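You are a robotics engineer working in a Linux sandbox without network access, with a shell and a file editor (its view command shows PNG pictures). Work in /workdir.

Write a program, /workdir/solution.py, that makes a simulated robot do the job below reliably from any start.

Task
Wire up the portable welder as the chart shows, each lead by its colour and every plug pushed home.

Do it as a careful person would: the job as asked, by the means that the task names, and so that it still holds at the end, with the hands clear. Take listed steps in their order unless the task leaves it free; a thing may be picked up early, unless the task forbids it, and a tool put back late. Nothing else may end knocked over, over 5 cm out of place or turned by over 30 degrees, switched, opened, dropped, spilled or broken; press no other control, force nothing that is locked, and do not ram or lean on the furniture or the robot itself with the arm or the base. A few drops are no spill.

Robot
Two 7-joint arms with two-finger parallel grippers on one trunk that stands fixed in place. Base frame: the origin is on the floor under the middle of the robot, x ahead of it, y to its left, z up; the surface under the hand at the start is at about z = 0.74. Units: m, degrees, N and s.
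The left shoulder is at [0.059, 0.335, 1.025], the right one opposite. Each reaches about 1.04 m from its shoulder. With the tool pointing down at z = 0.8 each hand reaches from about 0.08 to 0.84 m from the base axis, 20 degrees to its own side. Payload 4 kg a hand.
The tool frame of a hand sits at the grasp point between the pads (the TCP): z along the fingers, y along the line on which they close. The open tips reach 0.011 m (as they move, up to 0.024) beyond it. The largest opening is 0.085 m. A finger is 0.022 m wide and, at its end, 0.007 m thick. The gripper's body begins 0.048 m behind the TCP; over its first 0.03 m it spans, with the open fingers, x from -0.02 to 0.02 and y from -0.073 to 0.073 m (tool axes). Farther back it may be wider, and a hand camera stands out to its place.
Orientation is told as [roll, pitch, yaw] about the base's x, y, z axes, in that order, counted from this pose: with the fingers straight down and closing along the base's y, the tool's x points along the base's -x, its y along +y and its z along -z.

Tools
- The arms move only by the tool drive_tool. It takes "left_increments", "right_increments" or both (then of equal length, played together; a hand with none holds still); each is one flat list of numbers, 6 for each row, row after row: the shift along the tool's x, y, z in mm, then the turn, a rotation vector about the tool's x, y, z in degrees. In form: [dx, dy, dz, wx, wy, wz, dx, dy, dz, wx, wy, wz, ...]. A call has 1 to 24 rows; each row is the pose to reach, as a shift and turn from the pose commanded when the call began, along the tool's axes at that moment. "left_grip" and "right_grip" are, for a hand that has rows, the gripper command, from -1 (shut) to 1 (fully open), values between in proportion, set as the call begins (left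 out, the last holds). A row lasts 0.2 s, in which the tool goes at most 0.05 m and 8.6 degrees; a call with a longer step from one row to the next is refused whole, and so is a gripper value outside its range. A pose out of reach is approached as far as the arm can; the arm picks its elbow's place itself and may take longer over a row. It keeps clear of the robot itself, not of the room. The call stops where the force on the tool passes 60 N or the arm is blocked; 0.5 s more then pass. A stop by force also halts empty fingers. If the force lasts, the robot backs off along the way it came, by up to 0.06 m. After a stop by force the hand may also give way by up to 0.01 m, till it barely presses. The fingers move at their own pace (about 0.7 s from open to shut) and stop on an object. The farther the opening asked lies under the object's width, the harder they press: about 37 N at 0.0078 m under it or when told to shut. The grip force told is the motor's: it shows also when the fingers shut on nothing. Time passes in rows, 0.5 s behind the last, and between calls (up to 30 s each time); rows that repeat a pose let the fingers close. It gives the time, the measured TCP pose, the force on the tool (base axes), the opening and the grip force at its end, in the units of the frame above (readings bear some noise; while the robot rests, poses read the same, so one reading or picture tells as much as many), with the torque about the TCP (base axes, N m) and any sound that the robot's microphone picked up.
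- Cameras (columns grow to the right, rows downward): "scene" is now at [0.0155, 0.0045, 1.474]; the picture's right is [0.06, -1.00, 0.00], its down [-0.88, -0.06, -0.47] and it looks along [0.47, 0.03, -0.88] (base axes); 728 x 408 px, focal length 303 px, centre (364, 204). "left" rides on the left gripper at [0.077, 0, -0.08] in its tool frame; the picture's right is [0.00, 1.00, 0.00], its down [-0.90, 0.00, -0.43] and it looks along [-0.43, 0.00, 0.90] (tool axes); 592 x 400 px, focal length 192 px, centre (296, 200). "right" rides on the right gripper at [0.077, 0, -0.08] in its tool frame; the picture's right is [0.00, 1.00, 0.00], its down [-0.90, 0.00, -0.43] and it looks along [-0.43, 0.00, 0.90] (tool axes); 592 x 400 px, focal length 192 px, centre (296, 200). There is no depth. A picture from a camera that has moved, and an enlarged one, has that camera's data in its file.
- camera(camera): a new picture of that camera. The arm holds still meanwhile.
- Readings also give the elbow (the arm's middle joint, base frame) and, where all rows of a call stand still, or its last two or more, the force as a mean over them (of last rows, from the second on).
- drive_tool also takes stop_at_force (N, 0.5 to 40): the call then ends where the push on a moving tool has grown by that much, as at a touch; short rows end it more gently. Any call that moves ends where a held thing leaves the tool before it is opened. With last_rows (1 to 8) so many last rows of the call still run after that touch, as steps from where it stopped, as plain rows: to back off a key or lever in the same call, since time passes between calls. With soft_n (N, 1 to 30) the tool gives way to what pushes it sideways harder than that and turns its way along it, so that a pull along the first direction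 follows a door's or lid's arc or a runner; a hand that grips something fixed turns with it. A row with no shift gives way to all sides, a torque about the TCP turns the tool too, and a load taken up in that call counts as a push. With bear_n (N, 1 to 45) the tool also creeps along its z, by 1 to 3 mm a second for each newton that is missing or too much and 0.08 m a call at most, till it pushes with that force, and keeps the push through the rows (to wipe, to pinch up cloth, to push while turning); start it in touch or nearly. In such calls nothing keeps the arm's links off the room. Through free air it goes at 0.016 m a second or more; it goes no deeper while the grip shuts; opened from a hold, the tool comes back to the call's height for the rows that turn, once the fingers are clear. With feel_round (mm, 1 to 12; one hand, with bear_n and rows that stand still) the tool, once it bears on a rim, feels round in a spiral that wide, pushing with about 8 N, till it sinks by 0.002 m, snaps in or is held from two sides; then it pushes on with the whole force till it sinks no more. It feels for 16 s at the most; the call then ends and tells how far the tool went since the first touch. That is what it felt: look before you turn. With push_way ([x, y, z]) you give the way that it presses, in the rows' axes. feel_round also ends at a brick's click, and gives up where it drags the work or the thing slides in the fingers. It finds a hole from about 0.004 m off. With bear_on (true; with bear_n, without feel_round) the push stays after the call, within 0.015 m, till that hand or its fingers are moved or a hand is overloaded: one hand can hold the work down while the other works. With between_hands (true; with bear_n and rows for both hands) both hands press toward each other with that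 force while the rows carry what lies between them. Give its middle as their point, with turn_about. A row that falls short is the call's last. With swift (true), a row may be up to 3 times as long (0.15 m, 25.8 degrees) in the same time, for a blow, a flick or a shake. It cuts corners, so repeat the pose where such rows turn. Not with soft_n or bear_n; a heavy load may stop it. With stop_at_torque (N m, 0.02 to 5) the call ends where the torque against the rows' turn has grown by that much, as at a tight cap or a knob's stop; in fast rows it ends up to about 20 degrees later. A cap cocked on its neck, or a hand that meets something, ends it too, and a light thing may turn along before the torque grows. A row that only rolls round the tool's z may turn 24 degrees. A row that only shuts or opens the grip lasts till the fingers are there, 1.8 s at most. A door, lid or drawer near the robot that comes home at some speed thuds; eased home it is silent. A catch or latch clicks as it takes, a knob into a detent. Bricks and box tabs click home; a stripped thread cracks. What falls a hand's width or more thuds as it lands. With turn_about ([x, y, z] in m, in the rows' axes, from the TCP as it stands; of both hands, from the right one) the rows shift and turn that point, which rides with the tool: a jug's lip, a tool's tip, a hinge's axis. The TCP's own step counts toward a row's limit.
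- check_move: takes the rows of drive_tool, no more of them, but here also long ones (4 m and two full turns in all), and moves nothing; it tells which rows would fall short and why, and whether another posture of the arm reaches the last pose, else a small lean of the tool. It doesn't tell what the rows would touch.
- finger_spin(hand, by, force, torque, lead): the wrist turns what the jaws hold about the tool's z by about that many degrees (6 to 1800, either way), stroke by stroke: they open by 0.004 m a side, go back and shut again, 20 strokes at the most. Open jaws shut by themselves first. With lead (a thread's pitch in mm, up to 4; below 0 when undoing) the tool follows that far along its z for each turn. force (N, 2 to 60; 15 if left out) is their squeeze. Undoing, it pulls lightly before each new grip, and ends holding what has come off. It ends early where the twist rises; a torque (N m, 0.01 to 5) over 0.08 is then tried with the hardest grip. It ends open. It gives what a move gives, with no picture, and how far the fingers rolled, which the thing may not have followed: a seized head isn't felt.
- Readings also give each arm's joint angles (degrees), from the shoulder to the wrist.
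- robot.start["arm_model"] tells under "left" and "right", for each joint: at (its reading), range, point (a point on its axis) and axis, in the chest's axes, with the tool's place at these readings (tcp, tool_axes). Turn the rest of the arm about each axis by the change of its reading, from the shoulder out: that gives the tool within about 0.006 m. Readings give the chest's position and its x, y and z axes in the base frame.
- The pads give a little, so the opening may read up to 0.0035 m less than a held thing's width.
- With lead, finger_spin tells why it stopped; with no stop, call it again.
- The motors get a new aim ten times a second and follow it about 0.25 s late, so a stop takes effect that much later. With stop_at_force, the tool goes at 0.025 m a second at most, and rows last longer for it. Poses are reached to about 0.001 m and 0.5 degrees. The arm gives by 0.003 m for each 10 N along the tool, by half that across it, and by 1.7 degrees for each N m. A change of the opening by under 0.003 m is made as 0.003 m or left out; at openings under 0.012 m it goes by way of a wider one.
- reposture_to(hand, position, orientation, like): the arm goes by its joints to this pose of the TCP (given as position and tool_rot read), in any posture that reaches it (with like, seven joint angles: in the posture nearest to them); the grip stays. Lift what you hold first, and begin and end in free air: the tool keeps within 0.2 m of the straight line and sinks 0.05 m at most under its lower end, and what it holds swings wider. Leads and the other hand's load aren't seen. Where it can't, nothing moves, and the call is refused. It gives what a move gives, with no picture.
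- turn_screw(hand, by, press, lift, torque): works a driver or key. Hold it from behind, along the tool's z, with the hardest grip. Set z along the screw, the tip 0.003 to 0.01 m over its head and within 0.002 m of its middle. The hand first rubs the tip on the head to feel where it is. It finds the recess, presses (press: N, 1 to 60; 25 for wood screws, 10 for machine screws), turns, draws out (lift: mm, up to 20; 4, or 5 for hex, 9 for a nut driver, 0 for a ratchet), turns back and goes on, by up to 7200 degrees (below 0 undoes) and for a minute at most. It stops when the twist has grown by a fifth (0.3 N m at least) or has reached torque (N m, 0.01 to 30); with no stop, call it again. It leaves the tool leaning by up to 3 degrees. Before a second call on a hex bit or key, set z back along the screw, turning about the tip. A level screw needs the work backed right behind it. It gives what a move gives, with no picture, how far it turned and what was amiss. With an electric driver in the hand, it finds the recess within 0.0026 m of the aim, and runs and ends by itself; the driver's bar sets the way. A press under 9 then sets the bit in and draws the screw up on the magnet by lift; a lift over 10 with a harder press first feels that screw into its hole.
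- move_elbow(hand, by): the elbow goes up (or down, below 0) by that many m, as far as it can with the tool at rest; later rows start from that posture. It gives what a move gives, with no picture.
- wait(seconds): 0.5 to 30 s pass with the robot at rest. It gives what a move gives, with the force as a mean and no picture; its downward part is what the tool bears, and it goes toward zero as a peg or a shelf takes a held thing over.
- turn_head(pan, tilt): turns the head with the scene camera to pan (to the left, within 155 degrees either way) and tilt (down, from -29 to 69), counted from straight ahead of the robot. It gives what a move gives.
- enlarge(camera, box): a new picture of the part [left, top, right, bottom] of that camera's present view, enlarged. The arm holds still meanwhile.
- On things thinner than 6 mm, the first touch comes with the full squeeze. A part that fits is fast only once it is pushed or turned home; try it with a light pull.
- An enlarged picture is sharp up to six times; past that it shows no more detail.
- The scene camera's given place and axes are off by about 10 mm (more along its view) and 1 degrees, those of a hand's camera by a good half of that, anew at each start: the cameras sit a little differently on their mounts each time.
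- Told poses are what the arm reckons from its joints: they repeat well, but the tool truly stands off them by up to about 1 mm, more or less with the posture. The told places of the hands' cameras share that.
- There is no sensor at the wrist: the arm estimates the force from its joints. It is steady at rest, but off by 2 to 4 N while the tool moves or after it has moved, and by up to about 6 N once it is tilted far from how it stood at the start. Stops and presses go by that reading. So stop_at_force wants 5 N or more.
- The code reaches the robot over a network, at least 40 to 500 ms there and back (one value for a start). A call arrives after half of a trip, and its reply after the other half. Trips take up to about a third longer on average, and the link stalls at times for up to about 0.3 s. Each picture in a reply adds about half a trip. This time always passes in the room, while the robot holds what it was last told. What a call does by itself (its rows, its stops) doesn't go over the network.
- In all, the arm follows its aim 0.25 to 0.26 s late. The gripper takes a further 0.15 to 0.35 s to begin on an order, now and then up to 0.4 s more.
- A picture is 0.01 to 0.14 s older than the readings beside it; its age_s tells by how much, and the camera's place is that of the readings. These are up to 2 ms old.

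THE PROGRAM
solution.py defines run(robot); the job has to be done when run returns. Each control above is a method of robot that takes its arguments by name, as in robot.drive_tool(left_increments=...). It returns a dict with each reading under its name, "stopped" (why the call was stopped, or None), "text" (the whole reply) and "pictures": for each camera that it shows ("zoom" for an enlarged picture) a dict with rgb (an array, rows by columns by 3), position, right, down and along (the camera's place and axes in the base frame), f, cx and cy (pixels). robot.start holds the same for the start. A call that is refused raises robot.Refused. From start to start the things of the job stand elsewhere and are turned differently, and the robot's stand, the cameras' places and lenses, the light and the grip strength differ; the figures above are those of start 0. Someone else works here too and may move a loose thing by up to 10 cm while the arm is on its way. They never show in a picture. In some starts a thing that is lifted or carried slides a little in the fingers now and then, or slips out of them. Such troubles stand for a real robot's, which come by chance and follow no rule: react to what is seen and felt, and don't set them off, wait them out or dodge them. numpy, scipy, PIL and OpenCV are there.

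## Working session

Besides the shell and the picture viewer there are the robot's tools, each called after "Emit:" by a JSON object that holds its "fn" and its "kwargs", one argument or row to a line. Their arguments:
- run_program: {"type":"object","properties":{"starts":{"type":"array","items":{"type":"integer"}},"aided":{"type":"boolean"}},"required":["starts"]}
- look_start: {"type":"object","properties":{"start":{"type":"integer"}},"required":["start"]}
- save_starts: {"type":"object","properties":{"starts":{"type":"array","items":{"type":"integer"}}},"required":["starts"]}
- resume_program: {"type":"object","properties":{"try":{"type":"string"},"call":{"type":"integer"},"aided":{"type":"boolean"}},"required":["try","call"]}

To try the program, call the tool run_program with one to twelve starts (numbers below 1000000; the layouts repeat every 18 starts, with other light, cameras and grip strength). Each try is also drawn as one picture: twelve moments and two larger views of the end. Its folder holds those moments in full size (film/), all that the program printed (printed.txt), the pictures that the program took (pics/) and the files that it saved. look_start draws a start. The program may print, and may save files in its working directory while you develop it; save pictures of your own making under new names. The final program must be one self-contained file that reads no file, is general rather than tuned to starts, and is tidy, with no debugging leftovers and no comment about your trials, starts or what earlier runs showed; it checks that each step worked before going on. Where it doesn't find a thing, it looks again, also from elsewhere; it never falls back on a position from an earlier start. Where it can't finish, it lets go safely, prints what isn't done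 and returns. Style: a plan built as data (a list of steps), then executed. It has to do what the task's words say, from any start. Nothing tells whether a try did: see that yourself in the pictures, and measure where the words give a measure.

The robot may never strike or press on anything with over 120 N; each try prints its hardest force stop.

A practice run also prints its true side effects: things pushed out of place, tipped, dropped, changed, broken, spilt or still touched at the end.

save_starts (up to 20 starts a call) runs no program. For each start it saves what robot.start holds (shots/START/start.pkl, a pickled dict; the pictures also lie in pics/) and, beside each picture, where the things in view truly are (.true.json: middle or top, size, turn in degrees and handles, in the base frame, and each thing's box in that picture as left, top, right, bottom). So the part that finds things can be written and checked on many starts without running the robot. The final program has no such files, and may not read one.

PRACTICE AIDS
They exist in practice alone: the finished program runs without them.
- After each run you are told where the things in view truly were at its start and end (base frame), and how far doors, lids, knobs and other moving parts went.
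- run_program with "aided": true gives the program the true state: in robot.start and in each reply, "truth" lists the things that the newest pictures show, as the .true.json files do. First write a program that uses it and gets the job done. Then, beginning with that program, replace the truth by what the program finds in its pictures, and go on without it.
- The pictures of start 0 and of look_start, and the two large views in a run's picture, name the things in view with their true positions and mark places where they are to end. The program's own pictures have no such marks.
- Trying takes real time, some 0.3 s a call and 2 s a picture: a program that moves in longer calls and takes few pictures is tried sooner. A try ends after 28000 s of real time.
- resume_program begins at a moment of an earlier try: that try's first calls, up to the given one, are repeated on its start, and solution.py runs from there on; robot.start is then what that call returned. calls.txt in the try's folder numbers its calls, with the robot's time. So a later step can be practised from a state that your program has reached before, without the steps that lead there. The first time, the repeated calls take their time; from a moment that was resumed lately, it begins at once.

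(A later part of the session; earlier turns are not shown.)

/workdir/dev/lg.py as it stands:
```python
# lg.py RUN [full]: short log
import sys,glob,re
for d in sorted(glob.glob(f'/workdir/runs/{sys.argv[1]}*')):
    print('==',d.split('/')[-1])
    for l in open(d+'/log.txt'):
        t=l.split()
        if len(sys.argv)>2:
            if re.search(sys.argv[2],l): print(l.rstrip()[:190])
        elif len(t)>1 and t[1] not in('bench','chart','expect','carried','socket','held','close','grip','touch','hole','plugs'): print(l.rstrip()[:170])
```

Emit:
{"fn": "run_program", "kwargs": {
  "starts": [2,1,5,6,8,9,10,11,12,14,15,16]
}}

```text
start 2: the program ran to its end; ended at 597 s after 321 calls; force stops 0; side effects: none; picture: runs/023_start2/film.png
truly, at the start (base frame, m): yellow lead middle [0.251, 0.217, 0.743]; yellow plug middle [0.258, 0.093, 0.747], turned -157.0 degrees; yellow plug middle [0.297, 0.101, 0.747], turned -155.0 degrees; blue lead middle [0.37, -0.162, 0.743]; blue plug middle [0.348, -0.041, 0.747], turned -172.0 degrees; blue plug middle [0.388, -0.038, 0.747], turned -164.0 degrees; red lead middle [0.355, 0.211, 0.743]; red plug middle [0.335, 0.078, 0.747], turned -170.0 degrees; red plug middle [0.375, 0.078, 0.747], turned -13.0 degrees; green lead middle [0.277, -0.223, 0.743]; green plug middle [0.257, -0.09, 0.747], turned -14.0 degrees; green plug middle [0.297, -0.09, 0.747], turned -9.0 degrees; battery pack middle [0.456, 0.289, 0.765], turned -85.0 degrees; lens stand middle [0.508, 0.186, 0.795], turned -87.0 degrees; stylus stand middle [0.457, -0.148, 0.797], turned -94.0 degrees; portable welder middle [0.474, 0.02, 0.776], turned -90.0 degrees
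truly, at the end (base frame, m): yellow lead middle [0.468, 0.17, 0.84]; yellow plug middle [0.426, 0.286, 0.804], turned -31.0 degrees; yellow plug middle [0.452, 0.041, 0.826], turned -10.0 degrees; blue lead middle [0.444, 0.115, 0.798]; blue plug middle [0.452, 0.083, 0.827], turned -139.0 degrees; blue plug middle [0.477, 0.184, 0.782], turned 157.0 degrees; red lead middle [0.458, -0.027, 0.85]; red plug middle [0.427, -0.146, 0.784], turned -49.0 degrees; red plug middle [0.452, -0.043, 0.816], turned -27.0 degrees; green lead middle [0.443, -0.141, 0.828]; green plug middle [0.452, -0.001, 0.816], turned -66.0 degrees; green plug middle [0.468, -0.243, 0.784], turned 172.0 degrees; purple cloth middle [0.409, 0.519, 0.753], its own corners [[0.283, 0.609, 0.746], [0.282, 0.423, 0.748], [0.554, 0.449, 0.746], [0.547, 0.606, 0.746]], 64% lying open; pink mailer left inner wall middle [0.36, -0.498, 0.741], turned to 0.0 degrees (shut 90.0, open 0.0); pink mailer left wall top middle [0.36, -0.53, 0.741], turned to 0.0 degrees (shut 90.0, open 0.0); wooden tray middle [0.41, 0.515, 0.749], turned -90.0 degrees
truly, parts that move: pink mailer left inner wall turns from 90 (shut) to 0 (open) degrees: 0 at the start, 0 to 0 on the way, 0 at the end; pink mailer left wall top turns from 90 (shut) to 0 (open) degrees: 0 at the start, 0 to 0 on the way, 0 at the end; pink mailer left outer wall turns from 90 (shut) to 0 (open) degrees: -0 at the start, -0 to -0 on the way, -0 at the end
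Done: all plugs are home.

start 1: the program ran to its end; ended at 526 s after 286 calls; force stops 0; side effects: none; picture: runs/023_start1/film.png
truly, at the start (base frame, m): yellow lead middle [0.339, 0.277, 0.743]; yellow plug middle [0.344, 0.153, 0.747], turned -158.0 degrees; yellow plug middle [0.383, 0.161, 0.747], turned -156.0 degrees; blue lead middle [0.46, -0.207, 0.743]; blue plug middle [0.435, -0.085, 0.747], turned -65.0 degrees; blue plug middle [0.475, -0.084, 0.747], turned -139.0 degrees; red lead middle [0.442, 0.293, 0.743]; red plug middle [0.468, 0.161, 0.747], turned -150.0 degrees; red plug middle [0.506, 0.174, 0.747], turned 7.0 degrees; green lead middle [0.41, -0.106, 0.743]; green plug middle [0.428, 0.008, 0.747], turned 1.0 degrees; green plug middle [0.467, 0.013, 0.747], turned -7.0 degrees; stylus stand middle [0.597, -0.143, 0.797], turned -93.0 degrees; portable welder middle [0.577, 0.019, 0.776], turned -85.0 degrees; earth block middle [0.586, -0.249, 0.76], turned -81.0 degrees; lens stand middle [0.602, 0.18, 0.795], turned -83.0 degrees
truly, at the end (base frame, m): yellow lead middle [0.575, 0.176, 0.844]; yellow plug middle [0.581, 0.277, 0.805], turned -44.0 degrees; yellow plug middle [0.549, 0.038, 0.828], turned 6.0 degrees; blue lead middle [0.547, 0.061, 0.83]; blue plug middle [0.57, 0.175, 0.783], turned -155.0 degrees; blue plug middle [0.545, 0.079, 0.826], turned -164.0 degrees; red lead middle [0.629, -0.097, 0.88]; red plug middle [0.567, -0.141, 0.784], turned -15.0 degrees; red plug middle [0.555, -0.047, 0.816], turned 27.0 degrees; green lead middle [0.574, -0.136, 0.84]; green plug middle [0.557, -0.254, 0.784], turned 170.0 degrees; green plug middle [0.552, -0.005, 0.816], turned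 -152.0 degrees; pink mailer left front ear middle [0.379, -0.571, 0.741], turned to -0.0 degrees (shut 90.0, open 0.0); pink mailer left inner wall middle [0.46, -0.498, 0.741], turned to 0.0 degrees (shut 90.0, open 0.0); pink mailer left wall top middle [0.46, -0.53, 0.741], turned to 0.0 degrees (shut 90.0, open 0.0); pink mailer left outer wall middle [0.46, -0.562, 0.741], turned to -0.0 degrees (shut 90.0, open 0.0)
truly, parts that move: pink mailer left inner wall turns from 90 (shut) to 0 (open) degrees: 0 at the start, 0 to 0 on the way, 0 at the end; pink mailer left front ear turns from 90 (shut) to 0 (open) degrees: -0 at the start, -0 to -0 on the way, -0 at the end; pink mailer left wall top turns from 90 (shut) to 0 (open) degrees: 0 at the start, 0 to 0 on the way, 0 at the end; pink mailer left outer wall turns from 90 (shut) to 0 (open) degrees: -0 at the start, -0 to -0 on the way, -0 at the end
Done: all plugs are home.

start 5: the program ran to its end; ended at 488 s after 280 calls; force stops 0; side effects: none; picture: runs/023_start5/film.png
truly, at the start (base frame, m): yellow lead middle [0.3, 0.186, 0.743]; yellow plug middle [0.254, 0.077, 0.747], turned 159.0 degrees; yellow plug middle [0.29, 0.06, 0.747], turned 163.0 degrees; blue lead middle [0.347, -0.174, 0.743]; blue plug middle [0.346, -0.049, 0.747], turned 179.0 degrees; blue plug middle [0.386, -0.056, 0.747], turned -175.0 degrees; red lead middle [0.356, 0.258, 0.743]; red plug middle [0.335, 0.125, 0.747], turned -170.0 degrees; red plug middle [0.375, 0.125, 0.747], turned -13.0 degrees; green lead middle [0.285, -0.2, 0.743]; green plug middle [0.259, -0.068, 0.747], turned -6.0 degrees; green plug middle [0.299, -0.066, 0.747], turned -18.0 degrees; stylus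 stand middle [0.489, -0.14, 0.797], turned -91.0 degrees; portable welder middle [0.511, 0.017, 0.776], turned -91.0 degrees; lens stand middle [0.503, 0.17, 0.795], turned -89.0 degrees; earth block middle [0.494, -0.243, 0.76], turned -92.0 degrees
truly, at the end (base frame, m): yellow lead middle [0.513, 0.185, 0.865]; yellow plug middle [0.474, 0.279, 0.804], turned -12.0 degrees; yellow plug middle [0.49, 0.039, 0.826], turned 2.0 degrees; blue lead middle [0.465, 0.063, 0.814]; blue plug middle [0.472, 0.169, 0.782], turned -150.0 degrees; blue plug middle [0.491, 0.081, 0.826], turned -159.0 degrees; red lead middle [0.464, -0.03, 0.823]; red plug middle [0.459, -0.14, 0.784], turned -19.0 degrees; red plug middle [0.488, -0.045, 0.816], turned -14.0 degrees; green lead middle [0.475, -0.153, 0.83]; green plug middle [0.464, -0.241, 0.784], turned -151.0 degrees; green plug middle [0.489, -0.003, 0.816], turned -165.0 degrees; purple cloth middle [0.409, 0.519, 0.753], its own corners [[0.283, 0.609, 0.746], [0.282, 0.423, 0.748], [0.554, 0.449, 0.746], [0.547, 0.606, 0.746]], 64% lying open; pink mailer left inner wall middle [0.36, -0.498, 0.741], turned to 0.0 degrees (shut 90.0, open 0.0); pink mailer left wall top middle [0.36, -0.53, 0.741], turned to 0.0 degrees (shut 90.0, open 0.0); wooden tray middle [0.41, 0.515, 0.749], turned -90.0 degrees
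truly, parts that move: pink mailer left inner wall turns from 90 (shut) to 0 (open) degrees: 0 at the start, 0 to 0 on the way, 0 at the end; pink mailer left wall top turns from 90 (shut) to 0 (open) degrees: 0 at the start, 0 to 0 on the way, 0 at the end; pink mailer left outer wall turns from 90 (shut) to 0 (open) degrees: -0 at the start, -0 to -0 on the way, -0 at the end; pink mailer left back ear turns from 90 (shut) to 0 (open) degrees: 0 at the start, 0 to 0 on the way, 0 at the end
Done: all plugs are home.

start 6: the program ran to its end; ended at 510 s after 282 calls; force stops 0; side effects: none; picture: runs/023_start6/film.png
truly, at the start (base frame, m): yellow lead middle [0.239, 0.259, 0.743]; yellow plug middle [0.272, 0.139, 0.747], turned 18.0 degrees; yellow plug middle [0.308, 0.155, 0.747], turned 15.0 degrees; blue lead middle [0.366, -0.145, 0.743]; blue plug middle [0.345, -0.023, 0.747], turned -173.0 degrees; blue plug middle [0.385, -0.022, 0.747], turned -136.0 degrees; red lead middle [0.382, 0.19, 0.743]; red plug middle [0.325, 0.068, 0.747], turned 173.0 degrees; red plug middle [0.363, 0.056, 0.747], turned -29.0 degrees; green lead middle [0.278, -0.21, 0.743]; green plug middle [0.268, -0.076, 0.747], turned -18.0 degrees; green plug middle [0.308, -0.079, 0.747], turned -14.0 degrees; stylus stand middle [0.476, -0.132, 0.797], turned -88.0 degrees; lens stand middle [0.491, 0.174, 0.795], turned -82.0 degrees; battery pack middle [0.498, 0.281, 0.765], turned -92.0 degrees; earth block middle [0.479, -0.251, 0.76], turned -117.0 degrees
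truly, at the end (base frame, m): yellow lead middle [0.498, 0.162, 0.864]; yellow plug middle [0.468, 0.282, 0.804], turned -22.0 degrees; yellow plug middle [0.455, 0.034, 0.828], turned -6.0 degrees; blue lead middle [0.455, 0.053, 0.839]; blue plug middle [0.46, 0.169, 0.782], turned -142.0 degrees; blue plug middle [0.453, 0.079, 0.826], turned -160.0 degrees; red lead middle [0.453, -0.025, 0.83]; red plug middle [0.446, -0.133, 0.784], turned -37.0 degrees; red plug middle [0.463, -0.047, 0.816], turned -25.0 degrees; green lead middle [0.459, -0.151, 0.831]; green plug middle [0.452, -0.237, 0.784], turned -158.0 degrees; green plug middle [0.46, -0.005, 0.816], turned -168.0 degrees; purple cloth middle [0.409, 0.519, 0.753], its own corners [[0.283, 0.609, 0.746], [0.282, 0.423, 0.748], [0.553, 0.45, 0.746], [0.546, 0.606, 0.746]], 64% lying open; pink mailer left inner wall middle [0.36, -0.498, 0.741], turned to 0.0 degrees (shut 90.0, open 0.0); pink mailer left wall top middle [0.36, -0.53, 0.741], turned to 0.0 degrees (shut 90.0, open 0.0); wooden tray middle [0.41, 0.515, 0.749], turned -90.0 degrees
truly, parts that move: pink mailer left inner wall turns from 90 (shut) to 0 (open) degrees: 0 at the start, 0 to 0 on the way, 0 at the end; pink mailer left wall top turns from 90 (shut) to 0 (open) degrees: 0 at the start, 0 to 0 on the way, 0 at the end; pink mailer left outer wall turns from 90 (shut) to 0 (open) degrees: -0 at the start, -0 to -0 on the way, -0 at the end
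Done: all plugs are home.

start 8: the program ran to its end; ended at 510 s after 288 calls; force stops 0; side effects: none; picture: runs/023_start8/film.png
truly, at the start (base frame, m): yellow lead middle [0.334, 0.228, 0.743]; yellow plug middle [0.363, 0.107, 0.747], turned 21.0 degrees; yellow plug middle [0.4, 0.123, 0.747], turned 20.0 degrees; blue lead middle [0.436, -0.24, 0.743]; blue plug middle [0.445, -0.116, 0.747], turned 173.0 degrees; blue plug middle [0.484, -0.125, 0.747], turned -150.0 degrees; red lead middle [0.477, 0.246, 0.743]; red plug middle [0.46, 0.113, 0.747], turned -169.0 degrees; red plug middle [0.5, 0.114, 0.747], turned -12.0 degrees; green lead middle [0.347, -0.18, 0.743]; green plug middle [0.359, -0.046, 0.747], turned -28.0 degrees; green plug middle [0.398, -0.056, 0.747], turned -23.0 degrees; battery pack middle [0.574, 0.271, 0.765], turned -86.0 degrees; lens stand middle [0.581, 0.18, 0.795], turned -90.0 degrees; earth block middle [0.593, -0.253, 0.76], turned -95.0 degrees; stylus stand middle [0.58, -0.14, 0.797], turned -90.0 degrees
truly, at the end (base frame, m): yellow lead middle [0.591, 0.171, 0.868]; yellow plug middle [0.544, 0.269, 0.804], turned -19.0 degrees; yellow plug middle [0.578, 0.032, 0.829], turned 9.0 degrees; blue lead middle [0.564, 0.057, 0.834]; blue plug middle [0.55, 0.18, 0.782], turned -154.0 degrees; blue plug middle [0.569, 0.075, 0.826], turned -170.0 degrees; red lead middle [0.569, -0.027, 0.828]; red plug middle [0.55, -0.14, 0.784], turned -34.0 degrees; red plug middle [0.597, -0.048, 0.816], turned 35.0 degrees; green lead middle [0.568, -0.15, 0.84]; green plug middle [0.563, -0.251, 0.784], turned -138.0 degrees; green plug middle [0.588, -0.007, 0.816], turned -170.0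 degrees; pink mailer left front ear middle [0.379, -0.571, 0.741], turned to -0.0 degrees (shut 90.0, open 0.0); pink mailer left inner wall middle [0.46, -0.498, 0.741], turned to 0.0 degrees (shut 90.0, open 0.0); pink mailer left wall top middle [0.46, -0.53, 0.741], turned to 0.0 degrees (shut 90.0, open 0.0); pink mailer left outer wall middle [0.46, -0.562, 0.741], turned to -0.0 degrees (shut 90.0, open 0.0)
truly, parts that move: pink mailer left inner wall turns from 90 (shut) to 0 (open) degrees: 0 at the start, 0 to 0 on the way, 0 at the end; pink mailer left front ear turns from 90 (shut) to 0 (open) degrees: -0 at the start, -0 to -0 on the way, -0 at the end; pink mailer left wall top turns from 90 (shut) to 0 (open) degrees: 0 at the start, 0 to 0 on the way, 0 at the end; pink mailer left outer wall turns from 90 (shut) to 0 (open) degrees: -0 at the start, -0 to -0 on the way, -0 at the end
Done: all plugs are home.

start 9: the program ran to its end; ended at 532 s after 283 calls; force stops 0; side effects: none; picture: runs/023_start9/film.png
truly, at the start (base frame, m): yellow lead middle [0.238, 0.296, 0.743]; yellow plug middle [0.272, 0.177, 0.747], turned 21.0 degrees; yellow plug middle [0.308, 0.194, 0.747], turned 20.0 degrees; blue lead middle [0.348, -0.19, 0.744]; blue plug middle [0.345, -0.062, 0.747], turned 175.0 degrees; blue plug middle [0.388, -0.075, 0.747], turned 172.0 degrees; red lead middle [0.367, 0.252, 0.743]; red plug middle [0.344, 0.12, 0.747], turned -171.0 degrees; red plug middle [0.384, 0.119, 0.747], turned -14.0 degrees; green lead middle [0.386, -0.105, 0.743]; green plug middle [0.358, 0.023, 0.747], turned -172.0 degrees; green plug middle [0.397, 0.033, 0.747], turned -171.0 degrees; stylus stand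 middle [0.472, -0.13, 0.797], turned -81.0 degrees; lens stand middle [0.494, 0.184, 0.795], turned -85.0 degrees; portable welder middle [0.499, 0.027, 0.776], turned -87.0 degrees; earth block middle [0.481, -0.244, 0.76], turned -97.0 degrees
truly, at the end (base frame, m): yellow lead middle [0.522, 0.161, 0.83]; yellow plug middle [0.515, 0.286, 0.804], turned -31.0 degrees; yellow plug middle [0.466, 0.051, 0.826], turned -5.0 degrees; blue lead middle [0.444, 0.072, 0.82]; blue plug middle [0.462, 0.179, 0.782], turned -149.0 degrees; blue plug middle [0.468, 0.092, 0.827], turned -163.0 degrees; red lead middle [0.435, -0.023, 0.834]; red plug middle [0.442, -0.135, 0.784], turned -22.0 degrees; red plug middle [0.462, -0.032, 0.816], turned -13.0 degrees; green lead middle [0.48, -0.125, 0.839]; green plug middle [0.451, -0.24, 0.784], turned -99.0 degrees; green plug middle [0.464, 0.01, 0.82], turned 139.0 degrees; purple cloth middle [0.409, 0.519, 0.753], its own corners [[0.283, 0.609, 0.746], [0.282, 0.423, 0.748], [0.553, 0.45, 0.746], [0.546, 0.606, 0.746]], 64% lying open; pink mailer left inner wall middle [0.36, -0.498, 0.741], turned to 0.0 degrees (shut 90.0, open 0.0); pink mailer left wall top middle [0.36, -0.53, 0.741], turned to 0.0 degrees (shut 90.0, open 0.0); wooden tray middle [0.41, 0.515, 0.749], turned -90.0 degrees
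truly, parts that move: pink mailer left inner wall turns from 90 (shut) to 0 (open) degrees: 0 at the start, 0 to 0 on the way, 0 at the end; pink mailer left wall top turns from 90 (shut) to 0 (open) degrees: 0 at the start, 0 to 0 on the way, 0 at the end; pink mailer left outer wall turns from 90 (shut) to 0 (open) degrees: -0 at the start, -0 to -0 on the way, -0 at the end
Not done: the green plug is not home in the welder's socket

start 10: the program ran to its end; ended at 608 s after 293 calls; force stops 0; side effects: none; picture: runs/023_start10/film.png
truly, at the start (base frame, m): yellow lead middle [0.229, 0.288, 0.744]; yellow plug middle [0.237, 0.168, 0.748], turned 158.0 degrees; yellow plug middle [0.276, 0.177, 0.747], turned -155.0 degrees; blue lead middle [0.381, -0.14, 0.743]; blue plug middle [0.34, -0.023, 0.747], turned -164.0 degrees; blue plug middle [0.38, -0.016, 0.747], turned -126.0 degrees; red lead middle [0.345, 0.258, 0.743]; red plug middle [0.349, 0.125, 0.747], turned -166.0 degrees; red plug middle [0.388, 0.128, 0.747], turned 5.0 degrees; green lead middle [0.296, -0.069, 0.743]; green plug middle [0.259, 0.06, 0.747], turned -6.0 degrees; green plug middle [0.298, 0.066, 0.747], turned -2.0 degrees; lens stand middle [0.477, 0.169, 0.795], turned -90.0 degrees; battery pack middle [0.478, 0.274, 0.765], turned -87.0 degrees; portable welder middle [0.505, 0.018, 0.776], turned -81.0 degrees; stylus stand middle [0.479, -0.144, 0.797], turned -98.0 degrees
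truly, at the end (base frame, m): yellow lead middle [0.458, 0.186, 0.833]; yellow plug middle [0.48, 0.035, 0.826], turned -49.0 degrees; yellow plug middle [0.448, 0.272, 0.804], turned -172.0 degrees; blue lead middle [0.45, 0.063, 0.814]; blue plug middle [0.446, 0.169, 0.782], turned -150.0 degrees; blue plug middle [0.474, 0.076, 0.826], turned -131.0 degrees; red lead middle [0.454, -0.035, 0.815]; red plug middle [0.449, -0.14, 0.784], turned -26.0 degrees; red plug middle [0.493, -0.048, 0.816], turned -17.0 degrees; green lead middle [0.487, -0.11, 0.851]; green plug middle [0.48, -0.242, 0.784], turned 22.0 degrees; green plug middle [0.486, -0.007, 0.816], turned 149.0 degrees; purple cloth middle [0.409, 0.519, 0.753], its own corners [[0.283, 0.609, 0.746], [0.282, 0.423, 0.748], [0.554, 0.449, 0.746], [0.547, 0.606, 0.746]], 64% lying open; pink mailer left inner wall middle [0.36, -0.498, 0.741], turned to 0.0 degrees (shut 90.0, open 0.0); wooden tray middle [0.41, 0.515, 0.749], turned -90.0 degrees; pink mailer left wall top middle [0.36, -0.53, 0.741], turned to 0.0 degrees (shut 90.0, open 0.0)
truly, parts that move: pink mailer left inner wall turns from 90 (shut) to 0 (open) degrees: 0 at the start, 0 to 0 on the way, 0 at the end; pink mailer left wall top turns from 90 (shut) to 0 (open) degrees: 0 at the start, 0 to 0 on the way, 0 at the end; pink mailer left outer wall turns from 90 (shut) to 0 (open) degrees: -0 at the start, -0 to -0 on the way, -0 at the end; pink mailer left front ear turns from 90 (shut) to 0 (open) degrees: -0 at the start, -0 to -0 on the way, -0 at the end
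yellow lead: the plug is not where it was seen
Done: all plugs are home.

start 11: the program ran to its end; ended at 503 s after 277 calls; force stops 0; side effects: none; picture: runs/023_start11/film.png
truly, at the start (base frame, m): yellow lead middle [0.249, 0.169, 0.743]; yellow plug middle [0.243, 0.045, 0.747], turned -164.0 degrees; yellow plug middle [0.281, 0.049, 0.747], turned -60.0 degrees; blue lead middle [0.407, -0.223, 0.743]; blue plug middle [0.344, -0.116, 0.747], turned -107.0 degrees; blue plug middle [0.381, -0.102, 0.747], turned -142.0 degrees; red lead middle [0.33, 0.225, 0.743]; red plug middle [0.341, 0.096, 0.747], turned -148.0 degrees; red plug middle [0.383, 0.096, 0.747], turned -41.0 degrees; green lead middle [0.309, -0.135, 0.743]; green plug middle [0.348, -0.022, 0.747], turned -13.0 degrees; green plug middle [0.388, -0.026, 0.747], turned -101.0 degrees; stylus stand middle [0.475, -0.144, 0.797], turned -88.0 degrees; earth block middle [0.534, -0.252, 0.76], turned -106.0 degrees; portable welder middle [0.49, 0.017, 0.776], turned -86.0 degrees; wiring chart middle [0.675, 0.031, 0.873], turned -89.0 degrees
truly, at the end (base frame, m): yellow lead middle [0.452, 0.173, 0.843]; yellow plug middle [0.439, 0.275, 0.804], turned -29.0 degrees; yellow plug middle [0.467, 0.037, 0.826], turned -7.0 degrees; blue lead middle [0.44, 0.064, 0.813]; blue plug middle [0.447, 0.174, 0.782], turned -176.0 degrees; blue plug middle [0.465, 0.078, 0.826], turned -147.0 degrees; red lead middle [0.442, -0.039, 0.814]; red plug middle [0.445, -0.145, 0.784], turned -59.0 degrees; red plug middle [0.472, -0.047, 0.816], turned -18.0 degrees; green lead middle [0.499, -0.149, 0.827]; green plug middle [0.505, -0.244, 0.784],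 turned 170.0 degrees; green plug middle [0.47, -0.005, 0.816], turned -170.0 degrees; purple cloth middle [0.409, 0.519, 0.753], its own corners [[0.283, 0.609, 0.746], [0.282, 0.423, 0.748], [0.553, 0.45, 0.746], [0.546, 0.606, 0.746]], 64% lying open; pink mailer left inner wall middle [0.36, -0.498, 0.741], turned to 0.0 degrees (shut 90.0, open 0.0); wooden tray middle [0.41, 0.515, 0.749], turned -90.0 degrees; pink mailer left wall top middle [0.36, -0.53, 0.741], turned to 0.0 degrees (shut 90.0, open 0.0)
truly, parts that move: pink mailer left inner wall turns from 90 (shut) to 0 (open) degrees: 0 at the start, 0 to 0 on the way, 0 at the end; pink mailer left wall top turns from 90 (shut) to 0 (open) degrees: 0 at the start, 0 to 0 on the way, 0 at the end
Done: all plugs are home.

start 12: the program ran to its end; ended at 838 s after 440 calls; force stops 0; side effects: pw green lead a on the floor; pw green lead b on the floor; picture: runs/023_start12/film.png
truly, at the start (base frame, m): yellow lead middle [0.41, 0.306, 0.743]; yellow plug middle [0.334, 0.201, 0.747], turned 163.0 degrees; yellow plug middle [0.366, 0.2, 0.747], turned 146.0 degrees; blue lead middle [0.371, -0.21, 0.743]; blue plug middle [0.394, -0.088, 0.747], turned 166.0 degrees; blue plug middle [0.432, -0.102, 0.747], turned -156.0 degrees; red lead middle [0.435, 0.195, 0.743]; red plug middle [0.383, 0.071, 0.747], turned 162.0 degrees; red plug middle [0.422, 0.062, 0.747], turned -149.0 degrees; green lead middle [0.324, -0.088, 0.743]; green plug middle [0.292, 0.043, 0.747], turned -9.0 degrees; green plug middle [0.332, 0.047, 0.747], turned -4.0 degrees; battery pack middle [0.534, 0.288, 0.765], turned -84.0 degrees; lens stand middle [0.536, 0.185, 0.795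], turned -88.0 degrees; stylus stand middle [0.545, -0.138, 0.797], turned -98.0 degrees; earth block middle [0.52, -0.243, 0.76], turned -93.0 degrees
truly, at the end (base frame, m): yellow lead middle [0.488, 0.183, 0.808]; yellow plug middle [0.504, 0.285, 0.804], turned 23.0 degrees; yellow plug middle [0.483, 0.048, 0.827], turned 107.0 degrees; blue lead middle [0.466, 0.121, 0.798]; blue plug middle [0.497, 0.086, 0.826], turned 155.0 degrees; blue plug middle [0.503, 0.176, 0.788], turned 155.0 degrees; red lead middle [0.525, -0.054, 0.845]; red plug middle [0.45, -0.03, 0.816], turned -31.0 degrees; red plug middle [0.515, -0.134, 0.784], turned -3.0 degrees; green lead middle [0.176, -0.181, 0.038]; green plug middle [0.315, -0.237, 0.007], turned 82.0 degrees; green plug middle [0.271, -0.067, 0.016], turned 176.0 degrees; pink mailer left inner wall middle [0.41, -0.498, 0.741], turned to 0.0 degrees (shut 90.0, open 0.0); purple cloth middle [0.459, 0.519, 0.753], its own corners [[0.333, 0.609, 0.746], [0.332, 0.423, 0.748], [0.603, 0.45, 0.746], [0.596, 0.606, 0.746]], 64% lying open; pink mailer left wall top middle [0.41, -0.53, 0.741], turned to 0.0 degrees (shut 90.0, open 0.0); pink mailer left front ear middle [0.329, -0.571, 0.741], turned to -0.0 degrees (shut 90.0, open 0.0)
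truly, parts that move: pink mailer left inner wall turns from 90 (shut) to 0 (open) degrees: 0 at the start, 0 to 0 on the way, 0 at the end; pink mailer left wall top turns from 90 (shut) to 0 (open) degrees: 0 at the start, 0 to 0 on the way, 0 at the end; pink mailer left front ear turns from 90 (shut) to 0 (open) degrees: -0 at the start, -0 to -0 on the way, -0 at the end; pink mailer left outer wall turns from 90 (shut) to 0 (open) degrees: -0 at the start, -0 to -0 on the way, -0 at the end
yellow lead: the right hand did not get where it was sent: it fell short
green lead: no loose plug is to be seen
green lead: no loose plug is to be seen
green lead: no loose plug is to be seen
green lead: no loose plug is to be seen
green lead: no loose plug is to be seen
green lead: no loose plug is to be seen
the green lead is not connected after 8 attempts
green lead: no loose plug is to be seen
green lead: no loose plug is to be seen
green lead: no loose plug is to be seen
green lead: no loose plug is to be seen
green lead: no loose plug is to be seen
green lead: no loose plug is to be seen
green lead: no loose plug is to be seen
green lead: no loose plug is to be seen
the green lead is not connected after 8 attempts
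Not done: the green plug is not in the welder's socket; the green plug is not in the earth's socket; the blue plug is not home in the lens's socket

start 14: the program ran to its end; ended at 561 s after 273 calls; force stops 0; side effects: none; picture: runs/023_start14/film.png
truly, at the start (base frame, m): yellow lead middle [0.273, 0.173, 0.742]; yellow plug middle [0.298, 0.051, 0.747], turned 21.0 degrees; yellow plug middle [0.335, 0.065, 0.747], turned 21.0 degrees; blue lead middle [0.424, -0.267, 0.743]; blue plug middle [0.405, -0.146, 0.747], turned -174.0 degrees; blue plug middle [0.445, -0.143, 0.747], turned -166.0 degrees; red lead middle [0.356, 0.091, 0.743]; red plug middle [0.352, -0.041, 0.747], turned -141.0 degrees; red plug middle [0.385, -0.019, 0.747], turned 28.0 degrees; green lead middle [0.341, -0.266, 0.743]; green plug middle [0.293, -0.14, 0.747], turned -4.0 degrees; green plug middle [0.332, -0.131, 0.747], turned 2.0 degrees; lens stand middle [0.535, 0.083, 0.795], turned -77.0 degrees; stylus stand middle [0.539, -0.239, 0.797], turned -87.0 degrees; battery pack middle [0.534, 0.199, 0.765], turned -82.0 degrees; earth block middle [0.511, -0.341, 0.76], turned -90.0 degrees
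truly, at the end (base frame, m): yellow lead middle [0.502, 0.087, 0.829]; yellow plug middle [0.512, -0.055, 0.826], turned -74.0 degrees; yellow plug middle [0.505, 0.195, 0.804], turned -1.0 degrees; blue lead middle [0.54, 0.066, 0.896]; blue plug middle [0.512, -0.012, 0.826], turned -176.0 degrees; blue plug middle [0.504, 0.076, 0.782], turned 78.0 degrees; red lead middle [0.579, -0.198, 0.849]; red plug middle [0.509, -0.24, 0.784], turned -44.0 degrees; red plug middle [0.513, -0.139, 0.816], turned 11.0 degrees; green lead middle [0.546, -0.221, 0.852]; green plug middle [0.481, -0.341, 0.784], turned -127.0 degrees; green plug middle [0.513, -0.096, 0.816], turned 172.0 degrees; purple cloth middle [0.459, 0.419, 0.753], its own corners [[0.333, 0.509, 0.746], [0.332, 0.323, 0.748], [0.603, 0.35, 0.746], [0.596, 0.506, 0.746]], 64% lying open; pink mailer left inner wall middle [0.41, -0.598, 0.741], turned to 0.0 degrees (shut 90.0, open 0.0); wooden tray middle [0.46, 0.415, 0.749], turned -90.0 degrees; pink mailer left wall top middle [0.41, -0.63, 0.741], turned to 0.0 degrees (shut 90.0, open 0.0)
truly, parts that move: pink mailer left inner wall turns from 90 (shut) to 0 (open) degrees: 0 at the start, 0 to 0 on the way, 0 at the end; pink mailer left wall top turns from 90 (shut) to 0 (open) degrees: 0 at the start, 0 to 0 on the way, 0 at the end; pink mailer left outer wall turns from 90 (shut) to 0 (open) degrees: -0 at the start, -0 to -0 on the way, -0 at the end
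Done: all plugs are home.

start 15: the program ran to its end; ended at 1339 s after 601 calls; force stops 0; side effects: none; picture: runs/023_start15/film.png
truly, at the start (base frame, m): yellow lead middle [0.283, 0.152, 0.743]; yellow plug middle [0.258, 0.031, 0.747], turned -172.0 degrees; yellow plug middle [0.298, 0.029, 0.747], turned -170.0 degrees; blue lead middle [0.38, -0.288, 0.743]; blue plug middle [0.347, -0.169, 0.747], turned -167.0 degrees; blue plug middle [0.386, -0.164, 0.747], turned -130.0 degrees; red lead middle [0.38, 0.132, 0.743]; red plug middle [0.34, 0.01, 0.747], turned 164.0 degrees; red plug middle [0.377, -0.004, 0.747], turned -25.0 degrees; green lead middle [0.258, -0.28, 0.743]; green plug middle [0.24, -0.147, 0.747], turned -15.0 degrees; green plug middle [0.28, -0.147, 0.747], turned -10.0 degrees; lens stand middle [0.457, 0.121, 0.795], turned -88.0 degrees; battery pack middle [0.53, 0.23, 0.765], turned -100.0 degrees; earth block middle [0.501, -0.291, 0.76], turned -97.0 degrees; stylus stand middle [0.475, -0.185, 0.797], turned -92.0 degrees
truly, at the end (base frame, m): yellow lead middle [0.477, 0.113, 0.844]; yellow plug middle [0.499, 0.234, 0.805], turned -60.0 degrees; yellow plug middle [0.457, -0.011, 0.826], turned -21.0 degrees; blue lead middle [0.493, 0.12, 0.849]; blue plug middle [0.456, 0.031, 0.826], turned -168.0 degrees; blue plug middle [0.426, 0.12, 0.782], turned 87.0 degrees; red lead middle [0.37, -0.105, 0.783]; red plug middle [0.461, -0.095, 0.816], turned 18.0 degrees; red plug middle [0.3, -0.245, 0.747], turned -161.0 degrees; green lead middle [0.5, -0.191, 0.831]; green plug middle [0.472, -0.287, 0.784], turned 172.0 degrees; green plug middle [0.459, -0.053, 0.816],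 turned -179.0 degrees; purple cloth middle [0.409, 0.469, 0.753], its own corners [[0.283, 0.559, 0.746], [0.282, 0.373, 0.748], [0.553, 0.4, 0.746], [0.546, 0.556, 0.746]], 64% lying open; pink mailer left inner wall middle [0.36, -0.548, 0.741], turned to 0.0 degrees (shut 90.0, open 0.0); wooden tray middle [0.41, 0.465, 0.749], turned -90.0 degrees; pink mailer left wall top middle [0.36, -0.58, 0.741], turned to 0.0 degrees (shut 90.0, open 0.0)
truly, parts that move: pink mailer left inner wall turns from 90 (shut) to 0 (open) degrees: 0 at the start, 0 to 0 on the way, 0 at the end; pink mailer left wall top turns from 90 (shut) to 0 (open) degrees: 0 at the start, 0 to 0 on the way, 0 at the end; pink mailer left outer wall turns from 90 (shut) to 0 (open) degrees: -0 at the start, -0 to -0 on the way, -0 at the end
the red lead is not connected after 8 attempts
the red lead is not connected after 8 attempts
Not done: the red plug is not in the stylus's socket

start 16: the program ran to its end; ended at 505 s after 284 calls; force stops 0; side effects: none; picture: runs/023_start16/film.png
truly, at the start (base frame, m): yellow lead middle [0.395, 0.331, 0.743]; yellow plug middle [0.388, 0.207, 0.747], turned -163.0 degrees; yellow plug middle [0.428, 0.211, 0.747], turned -161.0 degrees; blue lead middle [0.496, -0.192, 0.743]; blue plug middle [0.448, -0.077, 0.747], turned -160.0 degrees; blue plug middle [0.487, -0.068, 0.747], turned -123.0 degrees; red lead middle [0.485, 0.197, 0.743]; red plug middle [0.443, 0.069, 0.747], turned -179.0 degrees; red plug middle [0.482, 0.062, 0.747], turned -22.0 degrees; green lead middle [0.383, -0.201, 0.743]; green plug middle [0.35, -0.071, 0.747], turned -9.0 degrees; green plug middle [0.39, -0.067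, 0.747], turned -4.0 degrees; stylus stand middle [0.593, -0.097, 0.797], turned -92.0 degrees; earth block middle [0.589, -0.204, 0.76], turned -93.0 degrees; portable welder middle [0.596, 0.071, 0.776], turned -79.0 degrees; lens stand middle [0.584, 0.236, 0.795], turned -89.0 degrees
truly, at the end (base frame, m): yellow lead middle [0.597, 0.208, 0.832]; yellow plug middle [0.573, 0.331, 0.804], turned -111.0 degrees; yellow plug middle [0.571, 0.087, 0.826], turned 37.0 degrees; blue lead middle [0.539, 0.124, 0.813]; blue plug middle [0.528, 0.239, 0.782], turned -171.0 degrees; blue plug middle [0.563, 0.128, 0.826], turned -161.0 degrees; red lead middle [0.563, 0.022, 0.833]; red plug middle [0.563, -0.096, 0.784], turned -42.0 degrees; red plug middle [0.586, 0.005, 0.816], turned 6.0 degrees; green lead middle [0.57, -0.1, 0.846]; green plug middle [0.559, -0.202, 0.784], turned -141.0 degrees; green plug middle [0.578, 0.046, 0.816], turned -170.0 degrees; pink mailer left front ear middle [0.379, -0.521, 0.741], turned to -0.0 degrees (shut 90.0, open 0.0); pink mailer left outer wall middle [0.46, -0.512, 0.741], turned to -0.0 degrees (shut 90.0, open 0.0); pink mailer left wall top middle [0.46, -0.48, 0.741], turned to 0.0 degrees (shut 90.0, open 0.0); pink mailer left inner wall middle [0.46, -0.448, 0.741], turned to 0.0 degrees (shut 90.0, open 0.0)
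truly, parts that move: pink mailer left inner wall turns from 90 (shut) to 0 (open) degrees: 0 at the start, 0 to 0 on the way, 0 at the end; pink mailer left wall top turns from 90 (shut) to 0 (open) degrees: 0 at the start, 0 to 0 on the way, 0 at the end; pink mailer left front ear turns from 90 (shut) to 0 (open) degrees: -0 at the start, -0 to -0 on the way, -0 at the end; pink mailer left outer wall turns from 90 (shut) to 0 (open) degrees: -0 at the start, -0 to -0 on the way, -0 at the end
Done: all plugs are home.
```

```bash
cd /workdir/dev; python3 lg.py 023_start9 'route|PRINT|moved [a-z]|fetched|hole|out |press|held' | tail -42; for s in 1 6 8; do python3 lg.py 023_start$s 'route|PRINT|moved [a-z]|fetched|out |press' | head -40 | awk '/== /{if(n++)exit}1' ; done
```

```text
227 held #41 at=[-3.0 0.494 21.6] by=[0.478 -0.098 -1.6] slant=81 wy=0.000 support=0.617
230 hole #43 off=[0.880 -0.676 -0.548] miss=0.043
230 held #44 at=[-3.0 0.494 21.5] by=[-0.007 -0.000 -0.072] slant=81 wy=-0.003 support=0.659
237 press heard= went=[-1.4 -0.291 -29.6] F=[-0.900 -2.1 0.500] how=[26, 4] st=): it sank and bears again, or is held fro
240 press heard= went=[0.602 0.100 -5.7] F=[-2.3 -4.3 22.9] how=[26, 3, 10] st=
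240 held #45 at=[-0.574 0.583 21.9] by=[2.4 0.089 0.406] slant=84 wy=0.016 support=0.535
249 press heard= went=[2.4 -0.493 -12.7] F=[1.3 -1.5 28.0] how=[31, 3, 12] st=
252 press heard= went=[-0.099 0.299 -0.701] F=[0.500 -1.0 40] how=[40, 3, 12] st=
265 moved welder by=[-12.0 4.4 0.000] yaw=-5.3
265 moved lens by=[5.2 2.0 0.000] yaw=1.0
276 route arm=left socket=('earth', 0) style=(78, 0, 0.03) s=0.000 at=[0.344 0.041 0.748] gcost=0.000 cost=3.2 tried=1
287 held #52 at=[-3.9 -0.021 17.6] by=[1.6 -0.021 1.0] slant=78 wy=-0.012 support=0.614
292 held #53 at=[-3.8 -0.020 17.6] by=[0.152 0.001 -0.038] slant=78 wy=-0.005 support=0.665
295 hole #55 off=[0.215 0.102 0.134] miss=0.165
295 held #56 at=[-4.2 -0.087 18.1] by=[-0.460 -0.068 0.558] slant=78 wy=-0.006 support=0.612
302 press heard=snap went=[1.6 0.067 -32] F=[0.100 0.700 0.000] how=[26, 4] st=: it sank and bears again, or is held from
319 moved lens by=[-2.6 -1.1 0.000] yaw=-3.0
329 route arm=right socket=('welder', 3) style=(78, 0, 0.03) s=0.000 at=[0.384 0.130 0.747] gcost=0.539 cost=3.4 tried=1
340 held #63 at=[-5.1 0.580 21.4] by=[-0.586 0.580 1.0] slant=79 wy=0.003 support=0.683
349 held #64 at=[-4.8 0.578 21.2] by=[0.277 -0.003 -0.202] slant=79 wy=0.005 support=0.649
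353 hole #66 off=[0.808 -0.687 -0.406] miss=0.010
353 held #67 at=[-5.2 0.576 21.6] by=[-0.371 -0.002 0.452] slant=79 wy=0.004 support=0.722
360 press heard=snap went=[-0.201 -0.387 -35] F=[-0.200 -2.6 -3.7] how=[26, 4] st=): it sank and bears again, or is held fro
385 route arm=left socket=('stylus', 0) style=(78, 0, 0.03) s=0.000 at=[0.338 0.124 0.748] gcost=0.000 cost=3.9 tried=1
396 held #74 at=[-3.7 0.003 18.1] by=[1.7 0.003 -0.038] slant=78 wy=-0.002 support=0.670
401 held #75 at=[-3.1 0.039 17.5] by=[0.597 0.036 -0.660] slant=78 wy=-0.000 support=0.650
405 hole #77 off=[0.482 -1.3 -0.808] miss=0.025
405 held #78 at=[-3.7 -0.053 18.2] by=[-0.552 -0.092 0.709] slant=78 wy=-0.002 support=0.624
412 press heard=snap went=[0.891 0.358 -33] F=[-0.600 -0.300 0.400] how=[26, 4] st=: it sank and bears again, or is held from
437 route arm=right socket=('welder', 1) style=(78, 0, 0.022) s=0.000 at=[0.307 0.195 0.747] gcost=0.480 cost=2.7 tried=1
448 held #85 at=[-5.2 0.563 21.4] by=[-0.648 0.563 1.6] slant=79 wy=0.004 support=0.711
457 held #86 at=[-4.8 0.480 21.1] by=[0.380 -0.082 -0.374] slant=79 wy=0.005 support=0.694
460 hole #88 off=[1.3 -0.490 -0.264] miss=0.165
460 held #89 at=[-4.9 0.531 21.3] by=[-0.142 0.051 0.253] slant=79 wy=0.004 support=0.707
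467 press heard=snap went=[-0.196 -0.595 -13.7] F=[-0.500 -1.9 -3.7] how=[26, 4] st=): it sank and bears again, or is held fro
492 route arm=right socket=('battery', 0) style=(78, 0, 0.03) s=0.000 at=[0.275 0.154 0.748] gcost=0.000 cost=2.9 tried=1
503 held #96 at=[-4.5 0.529 20.9] by=[0.359 0.529 1.6] slant=80 wy=0.000 support=0.774
508 held #97 at=[-3.5 0.596 20.0] by=[0.989 0.067 -0.896] slant=79 wy=-0.002 support=0.703
512 hole #99 off=[0.614 0.195 2.2] miss=0.086
512 held #100 at=[-3.3 0.551 19.7] by=[0.154 -0.045 -0.316] slant=79 wy=0.000 support=0.726
518 press heard=snap went=[-0.690 -1.8 -12.7] F=[-1.9 -0.500 -3.0] how=[26, 4] st=): it sank and bears again, or is held fro
531 PRINT Not done: the green plug is not home in the welder's socket
== 023_start1
96 route arm=left socket=('welder', 0) style=(78, 0, 0.03) s=0.000 at=[0.476 -0.085 0.748] gcost=0.479 cost=2.7 tried=1
126 press heard=snap went=[-0.596 0.419 -17.3] F=[-1.3 1.6 -8.1] how=[26, 4] st=: it sank and bears again, or is held from
149 route arm=right socket=('lens', 0) style=(78, 0, 0.03) s=0.000 at=[0.438 -0.093 0.752] gcost=0.000 cost=3.7 tried=1
181 press heard=snap went=[1.2 -0.277 -12.3] F=[-0.600 1.7 3.1] how=[26, 4] st=): it sank and bears again, or is held fro
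203 route arm=left socket=('welder', 3) style=(78, 0, 0.03) s=0.000 at=[0.503 0.183 0.748] gcost=0.350 cost=3.7 tried=1
233 press heard=snap went=[-2.3 -0.516 -40] F=[-2.0 -0.200 -9.0] how=[26, 4] st=: it sank and bears again, or is held from
254 route arm=left socket=('stylus', 0) style=(78, 0, 0.03) s=0.000 at=[0.440 0.094 0.750] gcost=0.000 cost=2.7 tried=1
279 press heard=snap went=[0.221 0.278 -36] F=[-2.4 2.5 -4.9] how=[26, 4] st=: it sank and bears again, or is held from
304 route arm=left socket=('welder', 2) style=(78, 0, 0.022) s=0.000 at=[0.469 0.003 0.748] gcost=1.2 cost=3.4 tried=1
336 press heard=snap went=[-0.496 0.101 -37] F=[-3.3 -0.800 -6.0] how=[26, 4] st=: it sank and bears again, or is held from
362 route arm=left socket=('earth', 0) style=(78, 8, 0.03) s=0.000 at=[0.440 0.025 0.750] gcost=0.263 cost=3.6 tried=1
387 press heard=snap went=[-0.983 0.888 -35] F=[-0.700 3.0 -6.9] how=[26, 4] st=: it sank and bears again, or is held from
411 route arm=right socket=('welder', 1) style=(78, 0, 0.03) s=0.000 at=[0.384 0.160 0.748] gcost=0.441 cost=2.2 tried=1
441 press heard= went=[-1.6 1.1 -14.4] F=[1.1 1.4 4.2] how=[26, 4] st=): it sank and bears again, or is held fro
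443 press heard= went=[-0.410 -0.202 -0.803] F=[-1.1 0.700 25.5] how=[26, 3, 10] st=
452 press heard= went=[0.395 0.305 -9.1] F=[-0.200 1.1 28.7] how=[31, 3, 12] st=
454 press heard=snap went=[-3.0 0.210 -11.8] F=[1.1 1.9 39] how=[40, 3, 12] st=
471 moved welder by=[-4.3 -0.007 0.000] yaw=-0.892
471 moved stylus by=[-3.9 0.912 0.000] yaw=-1.000
479 route arm=right socket=('battery', 0) style=(70, 0, 0.03) s=0.000 at=[0.346 0.135 0.747] gcost=0.320 cost=2.5 tried=1
509 press heard= went=[-2.2 0.408 -12.8] F=[0.200 2.8 4.2] how=[26, 4] st=): it sank and bears again, or is held fro
512 press heard=snap went=[-0.107 -0.201 -5.0] F=[-0.900 -0.700 25.0] how=[26, 3, 10] st=
525 moved lens by=[-0.840 -3.8 0.000] yaw=-1.000
525 moved stylus by=[4.1 -1.5 0.000] yaw=1.000
525 PRINT Done: all plugs are home.
== 023_start6
91 route arm=right socket=('welder', 3) style=(78, -8, 0.022) s=0.000 at=[0.366 0.066 0.747] gcost=1.6 cost=4.9 tried=1
121 press heard=snap went=[-0.398 1.4 -33] F=[3.1 0.000 5.3] how=[26, 4] st=): it sank and bears again, or is held fro
143 route arm=left socket=('stylus', 0) style=(78, 0, 0.03) s=0.000 at=[0.322 0.063 0.747] gcost=0.000 cost=4.3 tried=1
169 press heard=snap went=[-0.687 1.5 -35] F=[3.8 1.5 -0.700] how=[26, 4] st=: it sank and bears again, or is held from
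193 route arm=left socket=('welder', 0) style=(78, 8, 0.022) s=0.000 at=[0.384 -0.023 0.747] gcost=2.7 cost=5.9 tried=1
229 press heard=snap went=[-0.499 1.9 -15.8] F=[3.0 1.3 -0.300] how=[26, 4] st=: it sank and bears again, or is held from
254 route arm=right socket=('lens', 0) style=(70, 0, 0.03) s=0.000 at=[0.340 -0.041 0.747] gcost=0.320 cost=3.2 tried=1
280 press heard=snap went=[-1.2 0.292 -12.8] F=[2.5 -0.400 6.5] how=[26, 4] st=): it sank and bears again, or is held fro
304 route arm=left socket=('welder', 2) style=(78, 0, 0.022) s=0.000 at=[0.306 -0.090 0.748] gcost=0.480 cost=2.7 tried=1
333 press heard=snap went=[-1.2 1.1 -37] F=[3.8 2.5 1.6] how=[26, 4] st=: it sank and bears again, or is held from
351 moved stylus by=[-1.7 1.1 0.000] yaw=1.000
359 route arm=left socket=('earth', 0) style=(70, 0, 0.03) s=0.000 at=[0.264 -0.082 0.748] gcost=0.320 cost=2.4 tried=1
385 press heard=snap went=[-0.269 1.1 -36] F=[4.0 1.3 0.000] how=[26, 4] st=: it sank and bears again, or is held from
398 moved stylus by=[2.4 -0.771 0.000] yaw=-1.0
409 route arm=right socket=('welder', 1) style=(78, 0, 0.022) s=0.000 at=[0.308 0.154 0.747] gcost=0.480 cost=2.8 tried=1
444 press heard=snap went=[-1.1 -0.327 -14.0] F=[2.1 -0.800 6.7] how=[26, 4] st=): it sank and bears again, or is held fro
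469 route arm=right socket=('battery', 0) style=(70, 0, 0.03) s=0.000 at=[0.273 0.120 0.747] gcost=0.320 cost=2.8 tried=1
497 press heard=snap went=[-0.313 -0.107 -13.5] F=[1.6 0.300 6.4] how=[26, 4] st=): it sank and bears again, or is held fro
510 PRINT Done: all plugs are home.
== 023_start8
95 route arm=left socket=('welder', 3) style=(78, -8, 0.022) s=0.000 at=[0.499 0.124 0.747] gcost=2.4 cost=5.8 tried=1
122 press heard=snap went=[-0.379 0.129 -43] F=[-0.600 -2.8 1.7] how=[26, 4] st=: it sank and bears again, or is held from
143 route arm=left socket=('stylus', 0) style=(78, 0, 0.03) s=0.000 at=[0.446 0.072 0.749] gcost=0.000 cost=2.7 tried=1
168 press heard=snap went=[-0.088 0.645 -34] F=[1.0 -2.2 2.8] how=[26, 4] st=: it sank and bears again, or is held from
192 route arm=left socket=('welder', 0) style=(78, 0, 0.03) s=0.000 at=[0.484 -0.124 0.747] gcost=1.1 cost=3.8 tried=1
222 press heard=snap went=[0.325 0.388 -14.9] F=[-0.500 -2.9 2.0] how=[26, 4] st=: it sank and bears again, or is held from
246 route arm=right socket=('lens', 0) style=(70, 0, 0.03) s=0.000 at=[0.433 -0.130 0.747] gcost=0.320 cost=3.3 tried=1
274 press heard=snap went=[0.201 -0.306 -14.4] F=[1.3 -0.500 4.3] how=[26, 4] st=): it sank and bears again, or is held fro
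299 route arm=left socket=('welder', 2) style=(78, 0, 0.03) s=0.000 at=[0.395 -0.065 0.747] gcost=0.485 cost=2.2 tried=1
329 press heard=snap went=[1.5 1.2 -37] F=[-0.200 -1.7 2.4] how=[26, 4] st=: it sank and bears again, or is held from
346 moved welder by=[-2.3 -0.581 0.000] yaw=-0.904
352 route arm=left socket=('earth', 0) style=(70, 0, 0.03) s=0.000 at=[0.351 -0.043 0.747] gcost=0.320 cost=2.7 tried=1
379 press heard=snap went=[0.409 1.5 -34] F=[0.200 -2.2 1.7] how=[26, 4] st=: it sank and bears again, or is held from
392 moved earth by=[-1.4 1.5 0.000] yaw=-1.000
402 route arm=right socket=('welder', 1) style=(78, 0, 0.03) s=0.000 at=[0.399 0.122 0.747] gcost=0.446 cost=2.3 tried=1
422 moved welder by=[2.3 0.625 0.000]
440 press heard=snap went=[-0.686 -2.2 -14.5] F=[0.600 0.600 3.8] how=[26, 4] st=): it sank and bears again, or is held fro
458 moved welder by=[-1.0 -0.216 0.000] yaw=1.0
465 route arm=right socket=('battery', 0) style=(78, 0, 0.03) s=0.000 at=[0.369 0.092 0.747] gcost=0.002 cost=2.5 tried=1
497 press heard=snap went=[0.803 -0.905 -13.1] F=[-0.800 1.2 2.1] how=[26, 4] st=): it sank and bears again, or is held fro
510 PRINT Done: all plugs are home.Traceback (most recent call last):
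  File "/workdir/dev/lg.py", line 8, in <module>
    if re.search(sys.argv[2],l): print(l.rstrip()[:190])
                                 ~~~~~^^^^^^^^^^^^^^^^^^
BrokenPipeError: [Errno 32] Broken pipe
```

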